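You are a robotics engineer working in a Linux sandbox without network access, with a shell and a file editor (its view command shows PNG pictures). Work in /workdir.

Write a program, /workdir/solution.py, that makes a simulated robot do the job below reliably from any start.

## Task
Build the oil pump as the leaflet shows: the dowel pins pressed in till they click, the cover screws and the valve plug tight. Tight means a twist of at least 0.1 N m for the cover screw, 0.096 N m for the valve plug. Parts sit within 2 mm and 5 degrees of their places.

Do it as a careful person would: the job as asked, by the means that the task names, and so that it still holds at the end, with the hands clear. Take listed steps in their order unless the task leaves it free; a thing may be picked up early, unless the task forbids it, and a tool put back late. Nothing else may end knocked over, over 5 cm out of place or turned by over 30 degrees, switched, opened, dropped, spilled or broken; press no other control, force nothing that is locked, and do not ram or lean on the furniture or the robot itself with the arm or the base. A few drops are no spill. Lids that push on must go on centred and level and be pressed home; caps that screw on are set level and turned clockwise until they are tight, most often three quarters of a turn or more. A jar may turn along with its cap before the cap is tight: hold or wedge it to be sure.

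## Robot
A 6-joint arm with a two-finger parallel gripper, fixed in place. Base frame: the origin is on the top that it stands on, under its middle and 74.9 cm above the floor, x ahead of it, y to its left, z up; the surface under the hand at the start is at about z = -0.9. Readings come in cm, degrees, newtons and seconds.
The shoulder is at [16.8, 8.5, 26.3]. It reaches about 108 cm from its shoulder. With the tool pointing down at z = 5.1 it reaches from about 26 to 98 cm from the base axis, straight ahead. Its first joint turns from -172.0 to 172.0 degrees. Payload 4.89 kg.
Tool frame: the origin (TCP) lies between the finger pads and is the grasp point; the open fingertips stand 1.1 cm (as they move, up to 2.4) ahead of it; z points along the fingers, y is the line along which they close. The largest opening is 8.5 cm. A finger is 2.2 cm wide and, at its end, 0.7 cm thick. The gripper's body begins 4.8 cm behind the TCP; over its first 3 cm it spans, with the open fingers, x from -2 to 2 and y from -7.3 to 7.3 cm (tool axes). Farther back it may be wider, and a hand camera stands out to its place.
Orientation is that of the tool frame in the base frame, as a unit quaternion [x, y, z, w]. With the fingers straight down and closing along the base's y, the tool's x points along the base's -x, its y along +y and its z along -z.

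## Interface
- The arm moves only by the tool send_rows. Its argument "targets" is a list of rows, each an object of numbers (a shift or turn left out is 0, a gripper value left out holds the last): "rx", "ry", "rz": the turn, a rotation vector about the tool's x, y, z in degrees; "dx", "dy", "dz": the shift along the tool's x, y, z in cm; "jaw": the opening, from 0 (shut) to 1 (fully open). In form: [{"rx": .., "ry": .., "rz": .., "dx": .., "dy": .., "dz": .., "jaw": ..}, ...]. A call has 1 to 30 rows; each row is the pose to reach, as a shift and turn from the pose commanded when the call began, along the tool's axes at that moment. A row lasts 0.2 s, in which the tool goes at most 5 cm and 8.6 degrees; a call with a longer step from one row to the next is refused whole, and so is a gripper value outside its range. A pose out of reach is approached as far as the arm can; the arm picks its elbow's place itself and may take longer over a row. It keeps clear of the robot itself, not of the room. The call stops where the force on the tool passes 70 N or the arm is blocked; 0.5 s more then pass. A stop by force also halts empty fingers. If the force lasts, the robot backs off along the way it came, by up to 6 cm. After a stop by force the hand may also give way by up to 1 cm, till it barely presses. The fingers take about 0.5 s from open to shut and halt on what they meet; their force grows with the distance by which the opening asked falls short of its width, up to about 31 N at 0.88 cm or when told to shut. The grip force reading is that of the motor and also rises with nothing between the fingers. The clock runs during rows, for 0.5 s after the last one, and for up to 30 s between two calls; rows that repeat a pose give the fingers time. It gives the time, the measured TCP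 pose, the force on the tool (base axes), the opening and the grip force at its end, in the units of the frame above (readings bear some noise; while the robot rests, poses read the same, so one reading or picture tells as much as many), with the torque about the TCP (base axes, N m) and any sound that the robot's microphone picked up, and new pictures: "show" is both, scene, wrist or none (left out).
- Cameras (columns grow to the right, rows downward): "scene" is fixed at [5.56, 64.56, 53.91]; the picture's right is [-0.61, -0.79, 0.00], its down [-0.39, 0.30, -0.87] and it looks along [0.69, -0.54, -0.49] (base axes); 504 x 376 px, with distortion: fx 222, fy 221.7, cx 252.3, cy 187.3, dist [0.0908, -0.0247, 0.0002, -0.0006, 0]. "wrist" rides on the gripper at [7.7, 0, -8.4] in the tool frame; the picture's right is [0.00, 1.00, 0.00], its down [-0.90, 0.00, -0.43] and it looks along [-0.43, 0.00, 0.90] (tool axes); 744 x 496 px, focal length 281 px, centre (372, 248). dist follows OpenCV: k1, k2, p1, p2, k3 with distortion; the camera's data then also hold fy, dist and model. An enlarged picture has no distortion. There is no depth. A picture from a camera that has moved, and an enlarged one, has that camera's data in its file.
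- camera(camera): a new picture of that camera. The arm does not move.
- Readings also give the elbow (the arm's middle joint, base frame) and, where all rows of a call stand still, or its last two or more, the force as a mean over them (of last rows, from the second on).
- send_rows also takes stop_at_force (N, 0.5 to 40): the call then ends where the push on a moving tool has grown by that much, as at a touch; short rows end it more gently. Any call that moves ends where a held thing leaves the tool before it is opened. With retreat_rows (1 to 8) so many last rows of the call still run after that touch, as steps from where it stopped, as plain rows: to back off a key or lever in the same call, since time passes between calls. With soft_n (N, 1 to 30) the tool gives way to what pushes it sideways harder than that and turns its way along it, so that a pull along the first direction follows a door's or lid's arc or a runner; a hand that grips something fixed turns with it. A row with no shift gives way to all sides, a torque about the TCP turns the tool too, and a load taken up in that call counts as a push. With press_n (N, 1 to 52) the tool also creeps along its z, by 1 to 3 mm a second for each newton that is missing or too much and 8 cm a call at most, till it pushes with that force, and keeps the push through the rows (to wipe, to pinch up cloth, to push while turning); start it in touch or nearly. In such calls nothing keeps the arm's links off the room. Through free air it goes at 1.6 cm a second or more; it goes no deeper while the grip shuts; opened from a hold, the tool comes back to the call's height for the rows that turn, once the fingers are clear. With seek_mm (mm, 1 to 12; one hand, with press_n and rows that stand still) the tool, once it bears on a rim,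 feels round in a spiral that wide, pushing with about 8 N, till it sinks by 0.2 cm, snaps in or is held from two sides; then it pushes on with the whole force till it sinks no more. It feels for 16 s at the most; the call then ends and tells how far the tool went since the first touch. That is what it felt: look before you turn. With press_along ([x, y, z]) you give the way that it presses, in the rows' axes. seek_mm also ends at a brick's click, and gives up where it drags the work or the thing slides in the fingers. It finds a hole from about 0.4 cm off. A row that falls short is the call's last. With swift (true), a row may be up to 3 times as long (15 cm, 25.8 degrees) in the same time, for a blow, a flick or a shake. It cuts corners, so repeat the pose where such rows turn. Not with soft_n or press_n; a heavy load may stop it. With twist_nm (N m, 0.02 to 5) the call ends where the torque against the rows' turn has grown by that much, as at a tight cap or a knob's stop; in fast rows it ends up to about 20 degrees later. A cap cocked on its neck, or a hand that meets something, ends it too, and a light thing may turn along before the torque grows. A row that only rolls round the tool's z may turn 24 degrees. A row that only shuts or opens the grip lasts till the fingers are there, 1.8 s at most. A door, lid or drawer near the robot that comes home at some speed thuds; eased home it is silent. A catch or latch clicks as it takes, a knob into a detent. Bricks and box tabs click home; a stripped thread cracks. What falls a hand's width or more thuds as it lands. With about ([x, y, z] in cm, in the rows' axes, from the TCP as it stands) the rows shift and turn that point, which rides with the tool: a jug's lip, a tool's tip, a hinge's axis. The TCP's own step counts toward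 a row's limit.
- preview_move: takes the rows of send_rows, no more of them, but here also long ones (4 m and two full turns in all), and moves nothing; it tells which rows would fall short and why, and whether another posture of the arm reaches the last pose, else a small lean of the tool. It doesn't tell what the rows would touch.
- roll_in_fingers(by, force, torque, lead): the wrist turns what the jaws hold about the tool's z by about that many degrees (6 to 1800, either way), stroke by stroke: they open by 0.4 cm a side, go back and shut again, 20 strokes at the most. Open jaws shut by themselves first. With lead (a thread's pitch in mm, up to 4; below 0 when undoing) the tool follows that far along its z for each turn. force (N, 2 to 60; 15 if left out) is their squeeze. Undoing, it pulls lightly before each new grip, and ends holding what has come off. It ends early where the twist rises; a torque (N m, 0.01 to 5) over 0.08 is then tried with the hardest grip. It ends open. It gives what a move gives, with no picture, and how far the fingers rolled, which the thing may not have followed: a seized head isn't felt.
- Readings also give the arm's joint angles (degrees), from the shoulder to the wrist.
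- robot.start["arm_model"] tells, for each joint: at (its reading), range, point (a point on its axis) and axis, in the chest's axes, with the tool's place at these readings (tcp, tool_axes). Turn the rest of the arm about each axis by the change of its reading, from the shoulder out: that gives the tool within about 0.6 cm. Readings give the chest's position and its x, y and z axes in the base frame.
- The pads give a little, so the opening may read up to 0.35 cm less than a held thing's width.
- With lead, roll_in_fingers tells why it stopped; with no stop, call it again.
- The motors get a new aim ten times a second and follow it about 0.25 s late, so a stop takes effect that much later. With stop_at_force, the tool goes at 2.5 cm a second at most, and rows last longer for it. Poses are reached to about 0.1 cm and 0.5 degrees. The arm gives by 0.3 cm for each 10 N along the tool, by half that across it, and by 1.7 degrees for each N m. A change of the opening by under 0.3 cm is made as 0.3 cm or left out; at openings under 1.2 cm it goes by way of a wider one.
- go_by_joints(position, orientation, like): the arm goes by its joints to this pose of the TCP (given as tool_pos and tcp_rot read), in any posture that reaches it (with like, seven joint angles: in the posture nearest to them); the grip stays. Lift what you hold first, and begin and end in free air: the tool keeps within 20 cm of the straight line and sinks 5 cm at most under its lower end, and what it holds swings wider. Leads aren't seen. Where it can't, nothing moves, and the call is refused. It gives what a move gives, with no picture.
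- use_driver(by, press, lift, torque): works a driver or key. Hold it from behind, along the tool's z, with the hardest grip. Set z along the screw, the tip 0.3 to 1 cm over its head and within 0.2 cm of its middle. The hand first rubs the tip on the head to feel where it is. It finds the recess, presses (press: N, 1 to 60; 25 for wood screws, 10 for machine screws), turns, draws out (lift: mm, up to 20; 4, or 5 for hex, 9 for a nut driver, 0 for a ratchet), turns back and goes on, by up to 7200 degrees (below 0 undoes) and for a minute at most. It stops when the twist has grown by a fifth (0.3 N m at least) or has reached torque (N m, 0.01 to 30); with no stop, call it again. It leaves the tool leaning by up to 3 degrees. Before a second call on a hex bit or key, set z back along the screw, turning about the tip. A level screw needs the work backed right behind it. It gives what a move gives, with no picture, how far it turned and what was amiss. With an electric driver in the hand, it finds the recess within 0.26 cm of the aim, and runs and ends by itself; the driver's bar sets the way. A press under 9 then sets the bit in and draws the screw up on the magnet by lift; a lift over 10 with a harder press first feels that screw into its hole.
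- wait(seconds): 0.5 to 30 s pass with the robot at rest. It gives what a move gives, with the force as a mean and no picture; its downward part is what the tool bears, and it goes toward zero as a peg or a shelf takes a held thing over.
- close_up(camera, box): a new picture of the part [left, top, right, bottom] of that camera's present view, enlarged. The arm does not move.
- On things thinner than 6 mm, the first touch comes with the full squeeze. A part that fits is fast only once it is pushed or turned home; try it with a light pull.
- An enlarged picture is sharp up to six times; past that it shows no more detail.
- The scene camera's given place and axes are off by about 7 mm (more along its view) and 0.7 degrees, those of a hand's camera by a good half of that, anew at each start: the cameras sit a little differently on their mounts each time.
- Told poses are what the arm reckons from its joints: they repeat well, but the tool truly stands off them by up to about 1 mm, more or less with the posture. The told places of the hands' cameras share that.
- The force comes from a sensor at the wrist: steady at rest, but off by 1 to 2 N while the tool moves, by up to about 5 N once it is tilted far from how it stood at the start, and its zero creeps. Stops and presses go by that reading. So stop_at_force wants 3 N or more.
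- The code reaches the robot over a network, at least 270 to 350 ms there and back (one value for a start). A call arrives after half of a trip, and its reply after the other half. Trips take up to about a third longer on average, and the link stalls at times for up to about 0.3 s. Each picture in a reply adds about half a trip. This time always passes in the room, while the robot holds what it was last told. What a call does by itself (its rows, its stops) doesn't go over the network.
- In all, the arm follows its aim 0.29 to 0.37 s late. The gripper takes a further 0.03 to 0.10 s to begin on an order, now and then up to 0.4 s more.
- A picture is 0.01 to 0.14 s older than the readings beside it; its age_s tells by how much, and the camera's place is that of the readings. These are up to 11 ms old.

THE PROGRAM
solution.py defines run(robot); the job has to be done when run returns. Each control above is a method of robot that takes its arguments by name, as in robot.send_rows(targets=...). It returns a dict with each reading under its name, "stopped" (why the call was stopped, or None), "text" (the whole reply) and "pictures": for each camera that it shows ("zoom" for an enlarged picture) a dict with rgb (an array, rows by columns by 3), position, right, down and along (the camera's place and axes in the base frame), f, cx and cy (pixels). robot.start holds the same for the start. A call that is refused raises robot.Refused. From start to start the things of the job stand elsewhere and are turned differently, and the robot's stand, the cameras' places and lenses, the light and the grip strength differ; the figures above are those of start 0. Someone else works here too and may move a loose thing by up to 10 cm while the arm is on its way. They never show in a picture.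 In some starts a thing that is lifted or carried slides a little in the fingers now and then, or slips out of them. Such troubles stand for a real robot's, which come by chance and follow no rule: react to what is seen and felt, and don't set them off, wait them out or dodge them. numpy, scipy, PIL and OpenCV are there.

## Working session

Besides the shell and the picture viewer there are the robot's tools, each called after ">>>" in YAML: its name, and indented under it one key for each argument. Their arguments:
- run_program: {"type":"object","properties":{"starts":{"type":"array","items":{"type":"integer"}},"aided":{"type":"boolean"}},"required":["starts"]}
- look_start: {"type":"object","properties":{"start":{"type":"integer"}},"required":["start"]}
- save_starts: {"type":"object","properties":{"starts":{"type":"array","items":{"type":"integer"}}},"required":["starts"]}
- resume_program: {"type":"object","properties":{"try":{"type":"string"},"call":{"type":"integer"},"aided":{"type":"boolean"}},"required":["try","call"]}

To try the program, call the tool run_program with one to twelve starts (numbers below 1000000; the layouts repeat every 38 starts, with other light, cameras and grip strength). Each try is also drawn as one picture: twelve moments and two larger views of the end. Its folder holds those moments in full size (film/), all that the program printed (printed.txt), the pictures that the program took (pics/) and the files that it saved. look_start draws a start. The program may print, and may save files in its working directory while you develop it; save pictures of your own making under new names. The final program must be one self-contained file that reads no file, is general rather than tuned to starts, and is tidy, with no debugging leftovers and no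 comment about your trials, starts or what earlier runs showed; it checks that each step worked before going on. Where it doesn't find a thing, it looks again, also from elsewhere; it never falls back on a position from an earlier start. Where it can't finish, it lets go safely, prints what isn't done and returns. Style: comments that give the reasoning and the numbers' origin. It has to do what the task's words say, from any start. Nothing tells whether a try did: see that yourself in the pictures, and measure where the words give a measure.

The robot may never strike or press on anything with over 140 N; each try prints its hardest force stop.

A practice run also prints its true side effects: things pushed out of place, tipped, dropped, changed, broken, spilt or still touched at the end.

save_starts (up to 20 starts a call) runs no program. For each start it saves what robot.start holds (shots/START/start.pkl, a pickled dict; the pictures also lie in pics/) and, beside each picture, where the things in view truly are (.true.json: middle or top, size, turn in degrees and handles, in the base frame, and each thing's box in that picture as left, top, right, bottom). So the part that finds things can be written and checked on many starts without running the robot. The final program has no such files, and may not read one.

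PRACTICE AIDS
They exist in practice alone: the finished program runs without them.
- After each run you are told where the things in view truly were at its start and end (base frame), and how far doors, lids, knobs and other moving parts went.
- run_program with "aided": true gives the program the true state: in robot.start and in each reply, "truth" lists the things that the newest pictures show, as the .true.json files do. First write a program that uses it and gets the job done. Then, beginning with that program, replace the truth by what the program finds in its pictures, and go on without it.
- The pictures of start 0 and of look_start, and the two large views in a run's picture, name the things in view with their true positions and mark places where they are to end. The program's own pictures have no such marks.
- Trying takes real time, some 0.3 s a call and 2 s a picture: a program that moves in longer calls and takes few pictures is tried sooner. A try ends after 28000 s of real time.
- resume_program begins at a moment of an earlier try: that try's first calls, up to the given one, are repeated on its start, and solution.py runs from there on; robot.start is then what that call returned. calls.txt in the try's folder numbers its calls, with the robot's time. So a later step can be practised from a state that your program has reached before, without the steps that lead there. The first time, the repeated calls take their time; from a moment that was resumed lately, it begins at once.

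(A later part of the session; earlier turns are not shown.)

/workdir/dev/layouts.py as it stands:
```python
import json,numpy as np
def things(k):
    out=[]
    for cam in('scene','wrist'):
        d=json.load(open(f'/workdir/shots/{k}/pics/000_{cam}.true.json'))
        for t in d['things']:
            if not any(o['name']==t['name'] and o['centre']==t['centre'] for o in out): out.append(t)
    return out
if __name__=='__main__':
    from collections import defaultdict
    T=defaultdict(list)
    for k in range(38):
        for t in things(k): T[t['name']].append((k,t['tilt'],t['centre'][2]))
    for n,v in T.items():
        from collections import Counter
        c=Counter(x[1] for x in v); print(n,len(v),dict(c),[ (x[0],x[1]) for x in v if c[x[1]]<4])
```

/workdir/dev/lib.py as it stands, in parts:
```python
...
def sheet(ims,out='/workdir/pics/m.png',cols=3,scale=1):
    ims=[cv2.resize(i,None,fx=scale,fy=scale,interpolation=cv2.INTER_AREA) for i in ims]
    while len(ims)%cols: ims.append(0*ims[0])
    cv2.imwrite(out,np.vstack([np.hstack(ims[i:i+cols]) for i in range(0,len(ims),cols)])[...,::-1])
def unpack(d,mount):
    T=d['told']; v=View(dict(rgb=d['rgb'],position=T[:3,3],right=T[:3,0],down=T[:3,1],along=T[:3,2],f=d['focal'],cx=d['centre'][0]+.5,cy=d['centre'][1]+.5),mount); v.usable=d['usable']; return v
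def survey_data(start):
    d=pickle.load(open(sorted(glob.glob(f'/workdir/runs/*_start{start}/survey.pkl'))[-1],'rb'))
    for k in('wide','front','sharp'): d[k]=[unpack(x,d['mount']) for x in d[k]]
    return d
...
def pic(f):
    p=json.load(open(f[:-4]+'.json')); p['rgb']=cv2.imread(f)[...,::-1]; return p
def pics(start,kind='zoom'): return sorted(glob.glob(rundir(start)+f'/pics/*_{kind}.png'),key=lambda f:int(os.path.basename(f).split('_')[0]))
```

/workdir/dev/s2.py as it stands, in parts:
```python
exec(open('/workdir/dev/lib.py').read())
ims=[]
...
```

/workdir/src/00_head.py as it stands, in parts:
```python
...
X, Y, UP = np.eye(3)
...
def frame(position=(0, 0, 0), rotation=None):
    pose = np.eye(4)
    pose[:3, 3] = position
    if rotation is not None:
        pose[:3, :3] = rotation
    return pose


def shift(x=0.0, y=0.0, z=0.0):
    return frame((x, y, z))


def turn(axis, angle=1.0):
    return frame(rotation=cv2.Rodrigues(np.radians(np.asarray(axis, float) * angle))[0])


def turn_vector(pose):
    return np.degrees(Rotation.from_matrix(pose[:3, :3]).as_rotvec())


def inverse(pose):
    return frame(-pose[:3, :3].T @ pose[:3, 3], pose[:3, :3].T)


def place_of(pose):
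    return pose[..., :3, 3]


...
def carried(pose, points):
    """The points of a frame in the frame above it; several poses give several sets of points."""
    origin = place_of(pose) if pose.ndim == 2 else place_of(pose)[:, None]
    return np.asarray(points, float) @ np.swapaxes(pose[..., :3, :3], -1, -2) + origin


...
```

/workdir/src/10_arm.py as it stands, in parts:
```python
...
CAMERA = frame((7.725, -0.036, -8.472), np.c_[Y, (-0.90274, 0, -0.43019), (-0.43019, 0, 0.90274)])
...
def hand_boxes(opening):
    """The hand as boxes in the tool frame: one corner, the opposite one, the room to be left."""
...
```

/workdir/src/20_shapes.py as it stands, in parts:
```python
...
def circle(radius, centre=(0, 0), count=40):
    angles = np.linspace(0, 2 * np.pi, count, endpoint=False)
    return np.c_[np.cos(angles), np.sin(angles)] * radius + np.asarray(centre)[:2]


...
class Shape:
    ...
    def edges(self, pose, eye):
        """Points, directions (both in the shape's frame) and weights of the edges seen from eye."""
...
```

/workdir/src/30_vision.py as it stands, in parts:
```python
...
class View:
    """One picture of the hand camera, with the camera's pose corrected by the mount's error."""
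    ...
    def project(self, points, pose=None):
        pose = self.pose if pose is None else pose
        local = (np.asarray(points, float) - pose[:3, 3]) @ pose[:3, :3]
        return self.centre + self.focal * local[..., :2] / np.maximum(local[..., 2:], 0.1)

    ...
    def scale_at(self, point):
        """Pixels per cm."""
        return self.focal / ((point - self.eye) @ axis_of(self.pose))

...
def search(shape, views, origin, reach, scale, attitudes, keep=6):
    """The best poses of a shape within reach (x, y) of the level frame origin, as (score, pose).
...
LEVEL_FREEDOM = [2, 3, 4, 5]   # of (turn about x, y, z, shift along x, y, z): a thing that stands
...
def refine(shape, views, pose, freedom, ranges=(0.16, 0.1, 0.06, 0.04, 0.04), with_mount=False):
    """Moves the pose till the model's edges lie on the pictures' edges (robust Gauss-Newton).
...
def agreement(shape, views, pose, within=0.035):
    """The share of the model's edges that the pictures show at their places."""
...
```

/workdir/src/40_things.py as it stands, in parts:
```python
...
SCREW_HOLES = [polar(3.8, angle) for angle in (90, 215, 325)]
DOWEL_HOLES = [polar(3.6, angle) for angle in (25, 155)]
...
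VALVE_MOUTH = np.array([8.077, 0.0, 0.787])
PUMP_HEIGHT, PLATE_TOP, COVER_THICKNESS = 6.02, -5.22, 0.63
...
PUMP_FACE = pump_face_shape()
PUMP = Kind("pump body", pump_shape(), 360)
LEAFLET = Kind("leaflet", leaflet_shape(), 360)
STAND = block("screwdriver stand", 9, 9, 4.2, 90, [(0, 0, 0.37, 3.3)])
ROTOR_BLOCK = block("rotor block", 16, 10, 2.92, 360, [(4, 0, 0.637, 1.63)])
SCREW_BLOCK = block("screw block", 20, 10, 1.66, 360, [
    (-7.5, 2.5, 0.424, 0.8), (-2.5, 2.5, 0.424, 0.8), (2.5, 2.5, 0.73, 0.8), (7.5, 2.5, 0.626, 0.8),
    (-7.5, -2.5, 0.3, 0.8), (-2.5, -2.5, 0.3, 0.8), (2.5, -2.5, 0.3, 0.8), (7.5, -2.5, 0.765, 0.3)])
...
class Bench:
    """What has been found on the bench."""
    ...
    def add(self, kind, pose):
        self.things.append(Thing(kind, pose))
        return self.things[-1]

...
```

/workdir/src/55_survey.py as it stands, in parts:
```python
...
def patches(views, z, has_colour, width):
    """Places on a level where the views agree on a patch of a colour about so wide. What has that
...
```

View /workdir/pics/m.png

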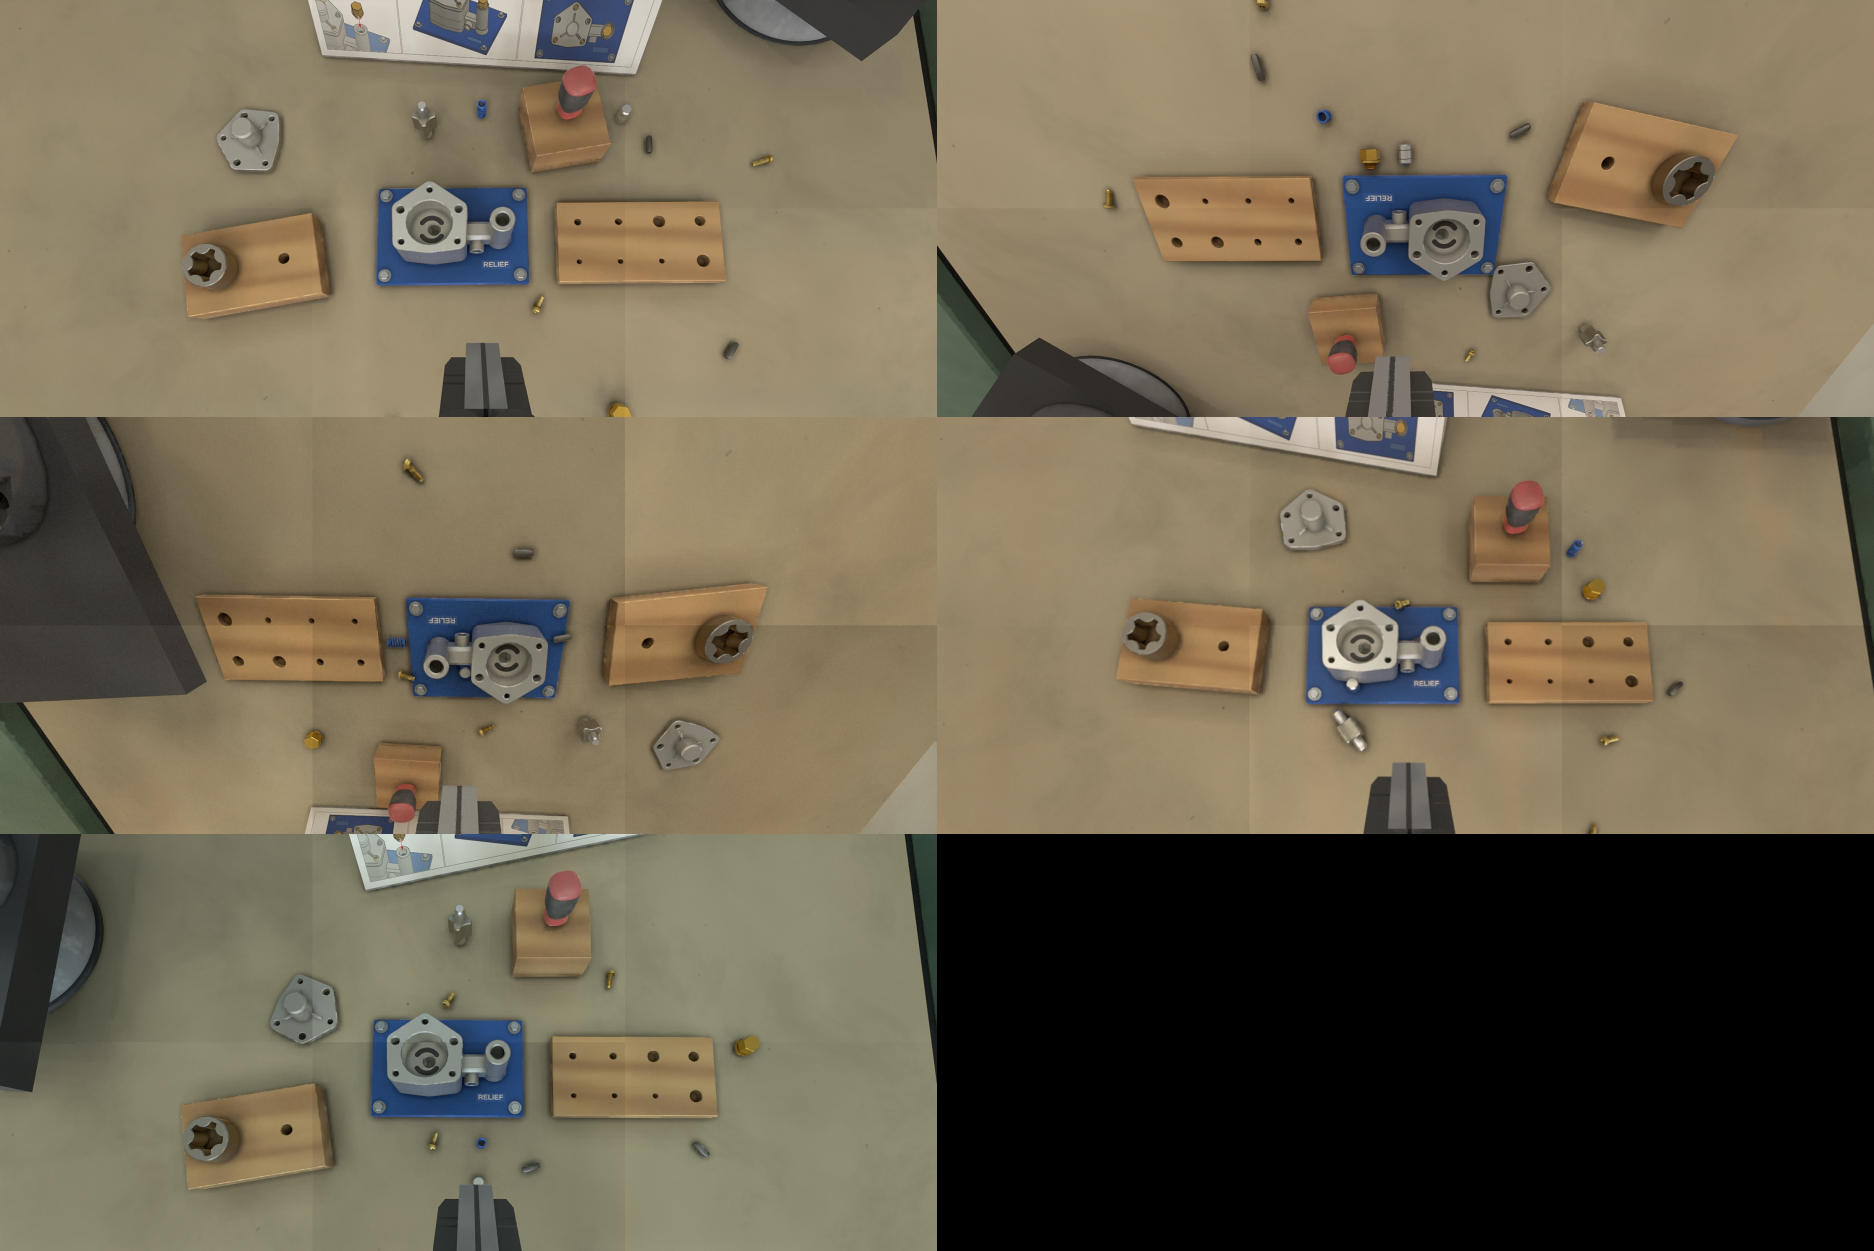

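View /workdir/pics/m2.png

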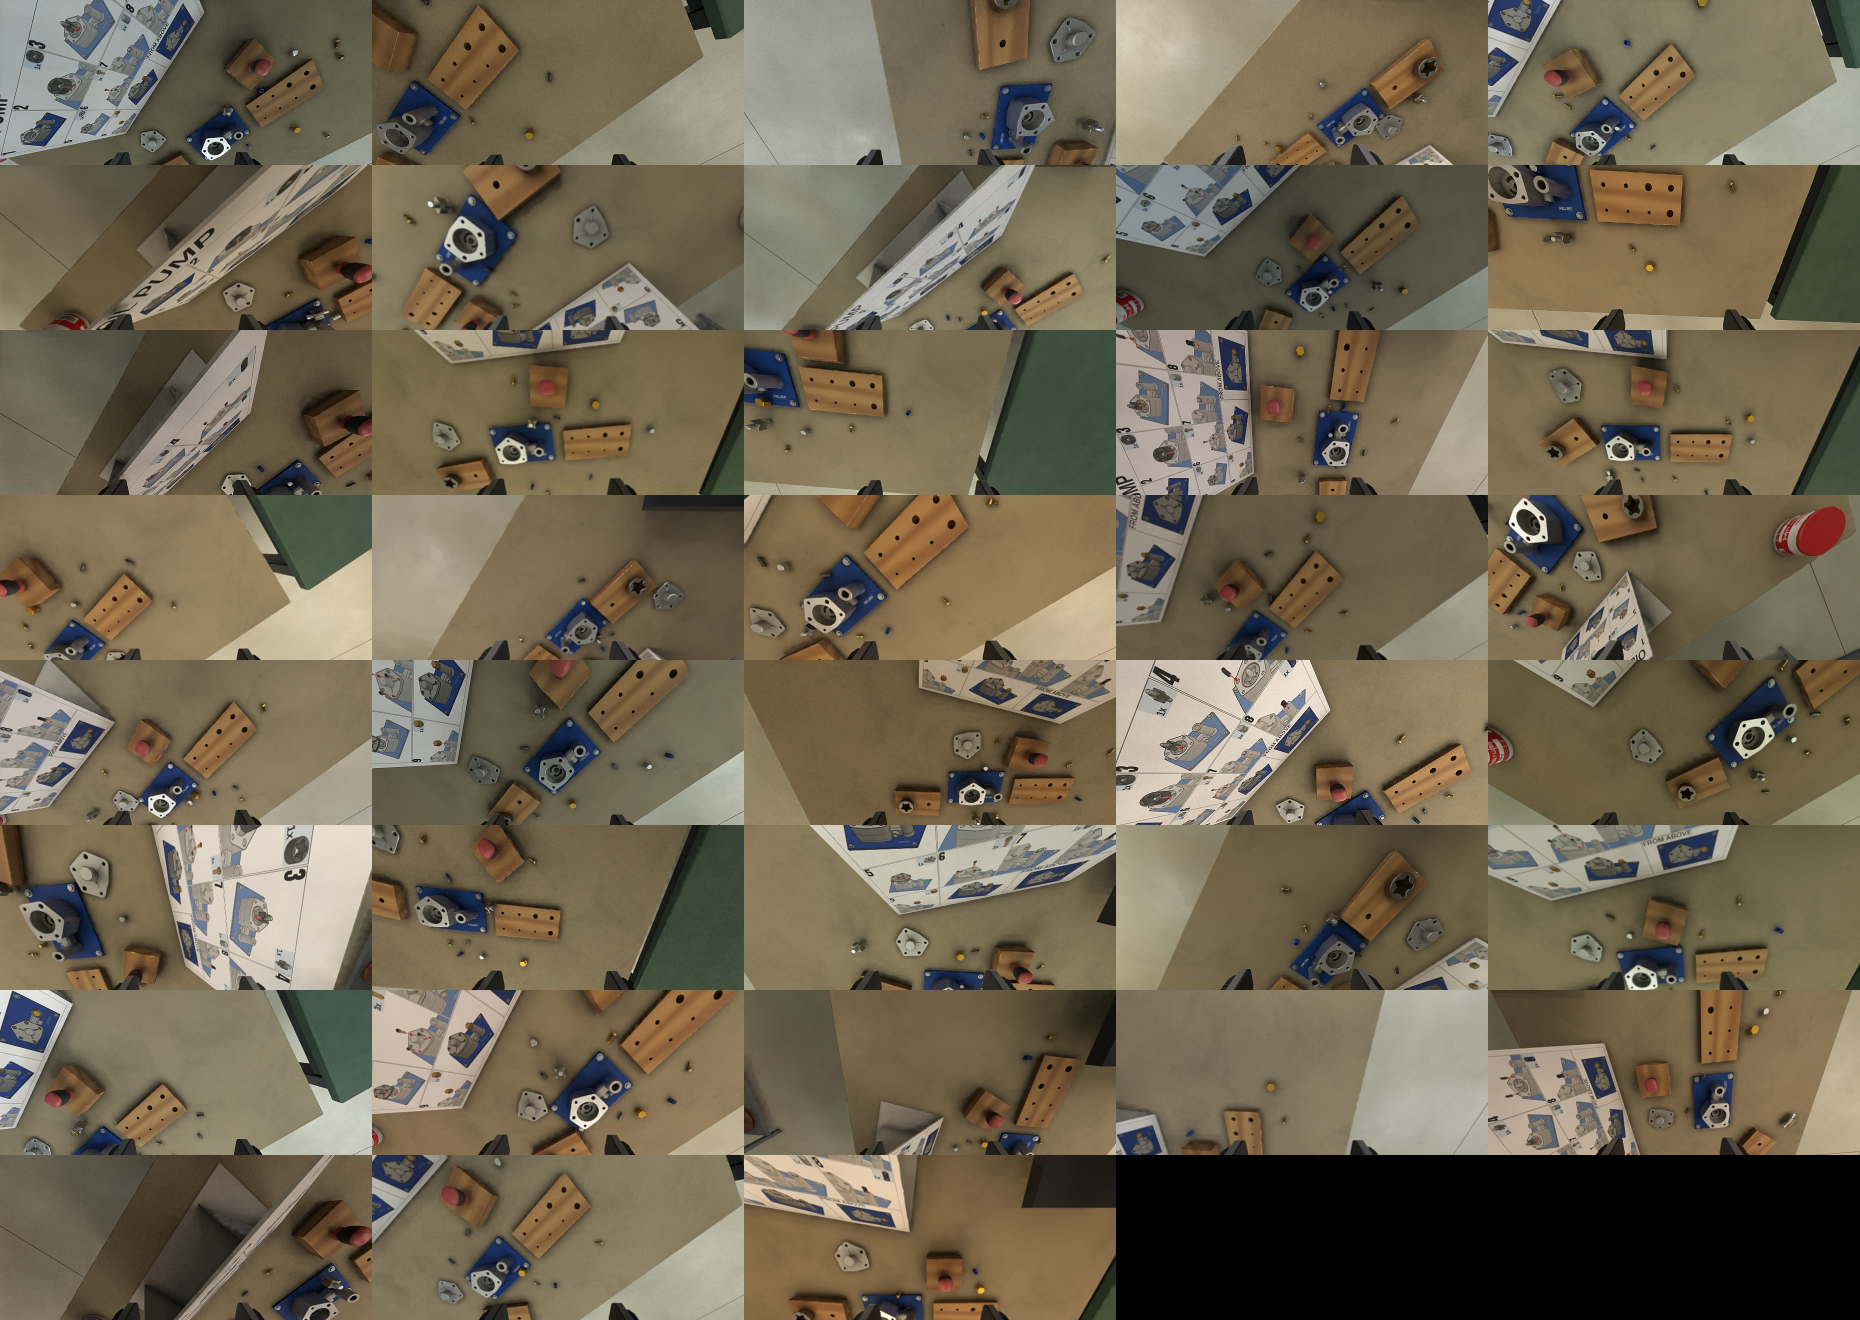

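```bash
cd /workdir && cat > dev/c2.py <<'E'
exec(open('/workdir/dev/lib.py').read())
def mkview(p,mount,opening=0):
    told=frame(p['position'],np.c_[p['right'],p['down'],p['along']]); T=told@inverse(CAMERA)
    hand=[carried(T, list(itertools.product(*zip(np.minimum(a, b) - room - 0.03,np.maximum(a, b) + room + 0.03)))) for a, b, room in hand_boxes(opening)[:-2]]
    return View(p,mount,hand)
marks = np.array(SCREW_HOLES + DOWEL_HOLES + [VALVE_MOUTH])
for k in(75,58,39,51,40,43):
    d=survey_data(k); P=d['pump']
    V=[mkview(pic(f),d['mount']) for f in pics(k)[:6]]
    def rep(P):
        out=[]
        for v in V:
            q=refine(PUMP_FACE,[v],search(PUMP_FACE,[v],P,.4,20,[(np.eye(4),[0.])])[0][1],[3,4],(.08,.05,.04))
            out.append(place_of(inverse(P)@q)[:2])
        m=np.linalg.inv(V[0].told)@V[0].pose
        print(k,np.ravel(out),[round(float(agreement(PUMP_FACE,[v],P)),2) for v in V],place_of(P),place_of(m),turn_vector(m))
    rep(P)
    P=refine(PUMP_FACE,V,P,LEVEL_FREEDOM,(.2,.15,.15,.1,.1,.06,.06,.05,.04,.04,.04),True); rep(P)
    print([ (pic(f).get('age_s')) for f in pics(k)[:6]])
E
python3 dev/c2.py; head -40 runs/031_start75/calls.txt
```

```text
75 [ 0.   -0.   -0.02  0.   -0.01 -0.    0.1  -0.    0.01 -0.01 -0.07 -0.  ] [0.58, 0.56, 0.51, 0.4, 0.72, 0.42] [ 45.64 -53.39   5.23] [-0.06  0.29  0.17] [ 0.17 -0.06  0.4 ]
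75 [ 0.   -0.   -0.02  0.   -0.01 -0.    0.1  -0.    0.01 -0.02 -0.06 -0.  ] [0.58, 0.56, 0.5, 0.39, 0.71, 0.43] [ 45.64 -53.39   5.23] [-0.07  0.29  0.17] [ 0.16 -0.05  0.4 ]
[0.046, 0.044, 0.029, 0.038, 0.039, 0.043]
58 [ 0.01  0.   -0.01  0.01  0.02 -0.01 -0.02 -0.02 -0.    0.   -0.02  0.04] [0.7, 0.79, 0.71, 0.67, 0.81, 0.53] [ 61.23 -11.91   6.04] [ 0.52 -0.03  0.52] [ 0.02 -0.16  0.43]
58 [ 0.01  0.   -0.01  0.01  0.02 -0.01 -0.02 -0.02 -0.    0.   -0.02  0.04] [0.7, 0.79, 0.71, 0.66, 0.81, 0.53] [ 61.23 -11.91   6.04] [ 0.52 -0.02  0.51] [ 0.02 -0.15  0.41]
[0.021, 0.037, 0.025, 0.041, 0.045, 0.023]
39 [-0.    0.    0.01  0.   -0.01 -0.    0.   -0.    0.   -0.01 -0.03  0.09] [0.67, 0.76, 0.75, 0.75, 0.75, 0.19] [ 60.9  -11.77   5.87] [-0.46  0.35  0.06] [-0.14 -0.1   0.06]
39 [-0.    0.    0.01  0.   -0.01 -0.    0.   -0.    0.   -0.01 -0.03  0.09] [0.67, 0.76, 0.75, 0.75, 0.75, 0.18] [ 60.9  -11.77   5.87] [-0.46  0.34  0.05] [-0.17 -0.08  0.03]
[0.053, 0.049, 0.026, 0.029, 0.03, 0.022]
51 [ 0.   -0.01 -0.   -0.    0.    0.01 -0.02  0.03  0.04 -0.01 -0.   -0.  ] [0.72, 0.74, 0.72, 0.65, 0.63, 0.75] [ 48.57 -21.8    5.85] [ 0.15 -0.31  0.44] [ 0.54  0.68 -0.57]
51 [ 0.   -0.01 -0.   -0.    0.    0.01 -0.02  0.03  0.04 -0.01 -0.   -0.  ] [0.72, 0.75, 0.73, 0.65, 0.63, 0.75] [ 48.57 -21.8    5.85] [ 0.16 -0.31  0.45] [ 0.53  0.67 -0.56]
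[0.046, 0.038, 0.055, 0.037, 0.04, 0.027]
40 [ 0.01 -0.   -0.   -0.01 -0.03 -0.02 -0.02  0.06 -0.01  0.01  0.01  0.  ] [0.68, 0.76, 0.67, 0.38, 0.78, 0.71] [ 55.78 -14.27   5.58] [-0.19 -0.09  0.  ] [-0.9  -0.02 -0.19]
40 [ 0.01 -0.   -0.   -0.01 -0.03 -0.02 -0.02  0.06 -0.01  0.01  0.01  0.  ] [0.68, 0.76, 0.67, 0.38, 0.78, 0.71] [ 55.78 -14.27   5.58] [-0.19 -0.09  0.  ] [-0.9  -0.02 -0.18]
[0.04, 0.025, 0.018, 0.028, 0.038, 0.024]
43 [-0.    0.   -0.    0.    0.    0.   -0.   -0.01 -0.   -0.    0.02  0.01] [0.69, 0.8, 0.73, 0.79, 0.78, 0.71] [ 67.81 -11.05   5.72] [-0.27 -0.26 -0.5 ] [-0.5   0.4  -0.03]
43 [-0.    0.   -0.    0.    0.    0.   -0.   -0.01 -0.   -0.    0.02  0.01] [0.69, 0.8, 0.73, 0.79, 0.78, 0.71] [ 67.81 -11.05   5.72] [-0.27 -0.26 -0.5 ] [-0.5   0.4  -0.03]
[0.018, 0.027, 0.036, 0.024, 0.028, 0.032]
1 1.5 s send_rows
2 1.9 s preview_move
3 4.5 s send_rows
4 4.8 s camera
5 5.3 s preview_move
6 8.3 s send_rows
7 8.7 s camera
8 9.2 s preview_move
9 12.2 s send_rows
10 12.5 s camera
11 13.4 s preview_move
12 19.8 s send_rows
13 21.2 s send_rows
14 21.5 s camera
15 22.0 s preview_move
16 25.0 s send_rows
17 25.4 s camera
18 26.8 s preview_move
19 31.0 s send_rows
20 31.3 s close_up
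21 31.9 s preview_move
22 37.3 s send_rows
23 37.6 s close_up
24 38.3 s preview_move
25 41.5 s send_rows
26 41.8 s close_up
27 42.4 s preview_move
28 46.4 s send_rows
29 46.8 s close_up
30 47.4 s preview_move
31 47.7 s preview_move
32 53.3 s send_rows
33 53.6 s close_up
34 54.2 s preview_move
35 59.6 s send_rows
36 60.0 s close_up
37 61.4 s preview_move
38 61.7 s preview_move
39 62.0 s preview_move
40 62.4 s preview_move
```

```bash
cd /workdir && python3 dev/layouts.py | cut -c1-200; python3 - <<'E'
import sys; sys.path.insert(0,'/workdir/dev')
from layouts import things
for k in (0,8,19):
    for t in things(k):
        if t['name'] not in('cover screw','dowel pin'): print(k,t['name'],t['centre'],t.get('size'))
    break
E
cat > dev/s3.py <<'E'
exec(open('/workdir/dev/lib.py').read())
out=[]
for k in map(int,sys.argv[1:]):
    d=survey_data(k); V=d['sharp']; P=d['pump']; b=Bench(); b.add(PUMP,P); b.add(LEAFLET,d['leaflet']); b.floor=P[2,3]-PUMP_HEIGHT; b.unseen=0
    O=P@shift(5,0,-PUMP_HEIGHT)
    for kind in (ROTOR_BLOCK,SCREW_BLOCK,STAND):
        t=time.time()
        F=search(kind.shape,V,O,(45,25),2,[(turn(UP,y),[0.]) for y in np.arange(0,kind.period,5)],4)
        R=[refine(kind.shape,V,p,[2,3,4],(.6,.4,.25,.12,.08)) for _,p in F]
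        A=[agreement(kind.shape,V,p,.06) for p in R]
        print(k,kind.name,np.array([s for s,_ in F]),np.array(A),place_of(inverse(P)@R[np.argmax(A)]),round(time.time()-t,1))
        b.add(kind,R[np.argmax(A)])
    pickle.dump([t.pose for t in b.things],open(f'/tmp/fix{k}.pkl','wb'))
E
python3 dev/s3.py 43 39 58 51 75 40
```

```text
outer rotor 35 {0: 35} []
inner rotor 35 {0: 29, 90: 4, 51: 1, 45: 1} [(26, 51), (29, 45)]
pump cover 38 {0: 38} []
relief plunger 37 {0: 35, 90: 2} [(5, 90), (20, 90)]
relief spring 32 {0: 31, 90: 1} [(13, 90)]
dowel pin 60 {90: 60} []
cover screw 90 {80: 81, 106: 1, 109: 1, 81: 5, 107: 1, 53: 1} [(4, 106), (13, 109), (27, 107), (37, 53)]
valve plug 33 {0: 32, 93: 1} [(20, 93)]
leaflet 22 {0: 22} []
stubby screwdriver 30 {83: 30} []
screwdriver stand 31 {0: 31} []
screw block 25 {0: 25} []
rotor block 11 {0: 11} []
0 outer rotor [73.5, -28.9, 3.2] [5.0, 4.9, 2.3]
0 inner rotor [46.1, -8.0, 2.0] [2.4, 2.4, 5.7]
0 pump cover [58.0, -32.4, 0.6] [8.4, 8.2, 2.9]
0 relief plunger [30.5, 8.3, 0.1] [1.4, 1.4, 2.0]
0 relief spring [40.3, 1.8, 0.2] [1.2, 1.2, 2.1]
0 valve plug [53.3, 16.6, 0.2] [2.3, 2.3, 2.1]
0 leaflet [32.8, -36.0, 12.4] [42.0, 19.3, 26.5]
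0 stubby screwdriver [33.5, -3.5, 4.7] [9.5, 3.6, 3.3]
0 screwdriver stand [33.7, -3.2, 1.2] [9.0, 9.0, 4.2]
43 rotor block [0.62 0.6  0.53 0.53] [0.17 0.18 0.3  0.31] [24.38 -0.87 -6.02] 1.4
43 screw block [0.63 0.61 0.42 0.41] [0.4  0.42 0.2  0.2 ] [25.74 -1.05 -6.02] 1.4
43 screwdriver stand [0.49 0.48 0.47 0.38] [0.17 0.12 0.13 0.16] [-16.33  -3.35  -6.02] 0.7
39 rotor block [0.6  0.57 0.52 0.51] [0.41 0.41 0.31 0.31] [-23.26  -4.06  -6.02] 1.6
39 screw block [0.61 0.59 0.4  0.4 ] [0.41 0.48 0.18 0.18] [25.72 -0.97 -6.02] 1.6
39 screwdriver stand [0.5  0.42 0.36 0.32] [0.2  0.11 0.14 0.12] [-19.33  -3.2   -6.02] 0.7
58 rotor block [0.58 0.57 0.54 0.52] [0.1  0.1  0.24 0.25] [23.78 -0.88 -6.02] 1.1
58 screw block [0.62 0.61 0.42 0.42] [0.66 0.43 0.15 0.15] [25.33 -1.02 -6.02] 1.3
58 screwdriver stand [0.48 0.43 0.42 0.35] [0.13 0.18 0.11 0.13] [19.59 -0.47 -6.02] 1.0
51 rotor block [0.56 0.54 0.49 0.38] [0.29 0.27 0.23 0.18] [-21.72  -2.47  -6.02] 1.6
51 screw block [0.57 0.55 0.37 0.37] [0.42 0.29 0.19 0.19] [25.39 -1.16 -6.02] 1.5
51 screwdriver stand [0.47 0.43 0.34 0.33] [0.16 0.15 0.16 0.15] [-18.35  -2.07  -6.02] 0.7
75 rotor block [0.6  0.57 0.48 0.48] [0.26 0.25 0.22 0.22] [-22.44   1.    -6.02] 1.6
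75 screw block [0.61 0.58 0.39 0.38] [0.34 0.35 0.17 0.16] [25.58 -1.01 -6.02] 1.2
75 screwdriver stand [0.5  0.5  0.37 0.37] [0.19 0.15 0.13 0.14] [-18.33   0.63  -6.02] 0.7
40 rotor block [0.58 0.56 0.51 0.5 ] [0.38 0.36 0.28 0.25] [-21.85  -9.02  -6.02] 1.4
40 screw block [0.61 0.59 0.39 0.38] [0.43 0.44 0.16 0.16] [25.61 -1.04 -6.02] 1.6
40 screwdriver stand [0.49 0.42 0.35 0.33] [0.16 0.12 0.15 0.12] [-18.43  -8.36  -6.02] 0.7
```

```bash
cd /workdir && cat > dev/s4.py <<'E'
exec(open('/workdir/dev/lib.py').read())
def crop(v,shape,p,w):
    im=(255*(v.rgb/255.)**.75).astype(np.uint8); c=v.project(place_of(p)); s=460/(w*v.scale_at(place_of(p)))
    M=np.array([[s,0,230-s*c[0]],[0,s,170-s*c[1]]]); im=cv2.warpAffine(im,M,(460,340),flags=cv2.INTER_CUBIC)
    for u in v.project(carried(p,shape.edges(p,v.eye)[0]))@M[:,:2].T+M[:,2]: cv2.circle(im,(int(u[0]*16),int(u[1]*16)),10,(255,0,0),-1,cv2.LINE_AA,4)
    return im
def is_red(rgb):
    r,g,b=np.moveaxis(rgb,-1,0); return (r>1.8*g+6)&(g<1.45*b+10)
ims=[]
for k in map(int,sys.argv[1:]):
    d=survey_data(k); V=d['sharp']; P=d['pump']
    O=P@shift(5,0,-PUMP_HEIGHT)
    sp=patches(V,O[2,3]+9.5,is_red,3); print([carried(inverse(P),s) for s in sp])
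    for kind in (ROTOR_BLOCK,SCREW_BLOCK,STAND):
        F=search(kind.shape,V,O,(45,25),2,[(turn(UP,y),[0.]) for y in np.arange(0,kind.period,5)],4) if kind is not STAND else search(kind.shape,V,frame(sp[0]-(0,0,9.5)),3,3,[(turn(UP,y),[0.]) for y in np.arange(0,kind.period,5)],4)
        p=refine(kind.shape,V,F[0][1],[2,3,4,5],(.6,.4,.25,.12,.08)); print(k,kind.name,F[0][0],place_of(inverse(P)@F[0][1]),place_of(inverse(P)@p),agreement(kind.shape,V,p,.06))
        if len(ims)<12: ims+=[crop(V[i],kind.shape,p,24) for i in(1,2)]
sheet(ims,cols=4)
E
python3 dev/s4.py 58 43 39 51 75 40
```

```text
[array([12.6 , 14.01,  3.48])]
58 rotor block 0.58466864 [-23.    -7.5   -6.02] [-22.69  -7.39  -6.01] 0.09766851920301828
58 screw block 0.62428045 [26.   -1.   -6.02] [25.33 -1.02 -5.97] 0.6707368609971909
58 screwdriver stand 0.40447286 [12.6  14.01 -6.02] [12.58 14.28 -6.03] 0.5678184954853777
[array([16.04, 16.35,  3.48])]
43 rotor block 0.6152646 [-20.5   -1.5   -6.02] [-20.25  -1.22  -6.13] 0.17981120871735856
43 screw block 0.62876624 [26.   -1.   -6.02] [25.68 -1.02 -5.89] 0.438947133659206
43 screwdriver stand 0.470547 [16.04 16.35 -6.02] [15.98 16.36 -6.01] 0.5447745139945844
[array([16.25, 14.19,  3.48])]
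39 rotor block 0.5991017 [-23.5   -4.    -6.02] [-23.24  -4.05  -6.  ] 0.4078849860677853
39 screw block 0.6066887 [26.5  -1.   -6.02] [26.53 -0.98 -5.92] 0.41510850359563545
39 screwdriver stand 0.3774307 [16.03 13.94 -6.02] [16.22 13.85 -5.92] 0.6083591011358611
[array([12.99, 18.99,  3.48])]
51 rotor block 0.5586683 [-22.    -2.5   -6.02] [-21.74  -2.48  -6.08] 0.29305076353809395
51 screw block 0.57005763 [26.   -1.5  -6.02] [25.49 -1.2  -6.15] 0.38997248763173514
51 screwdriver stand 0.31778908 [13.01 18.65 -6.02] [12.99 18.79 -6.02] 0.4082616414751349
[array([18.03, 14.48,  3.48])]
75 rotor block 0.6028474 [-22.5    1.    -6.02] [-22.44   1.    -6.01] 0.25695842545214465
75 screw block 0.60888577 [26.   -1.   -6.02] [25.61 -1.05 -6.16] 0.341011907655838
75 screwdriver stand 0.44138703 [17.69 14.48 -6.02] [17.93 14.53 -6.26] 0.36521438780522186
[array([14.79, 17.42,  3.48])]
40 rotor block 0.57838887 [-22.    -9.5   -6.02] [-21.84  -9.02  -6.01] 0.3815340108575031
40 screw block 0.60555845 [26.   -1.   -6.02] [25.57 -1.05 -5.88] 0.45068424288439024
40 screwdriver stand 0.42932948 [14.77 17.09 -6.02] [14.95 17.1  -6.05] 0.5633429524748407
```

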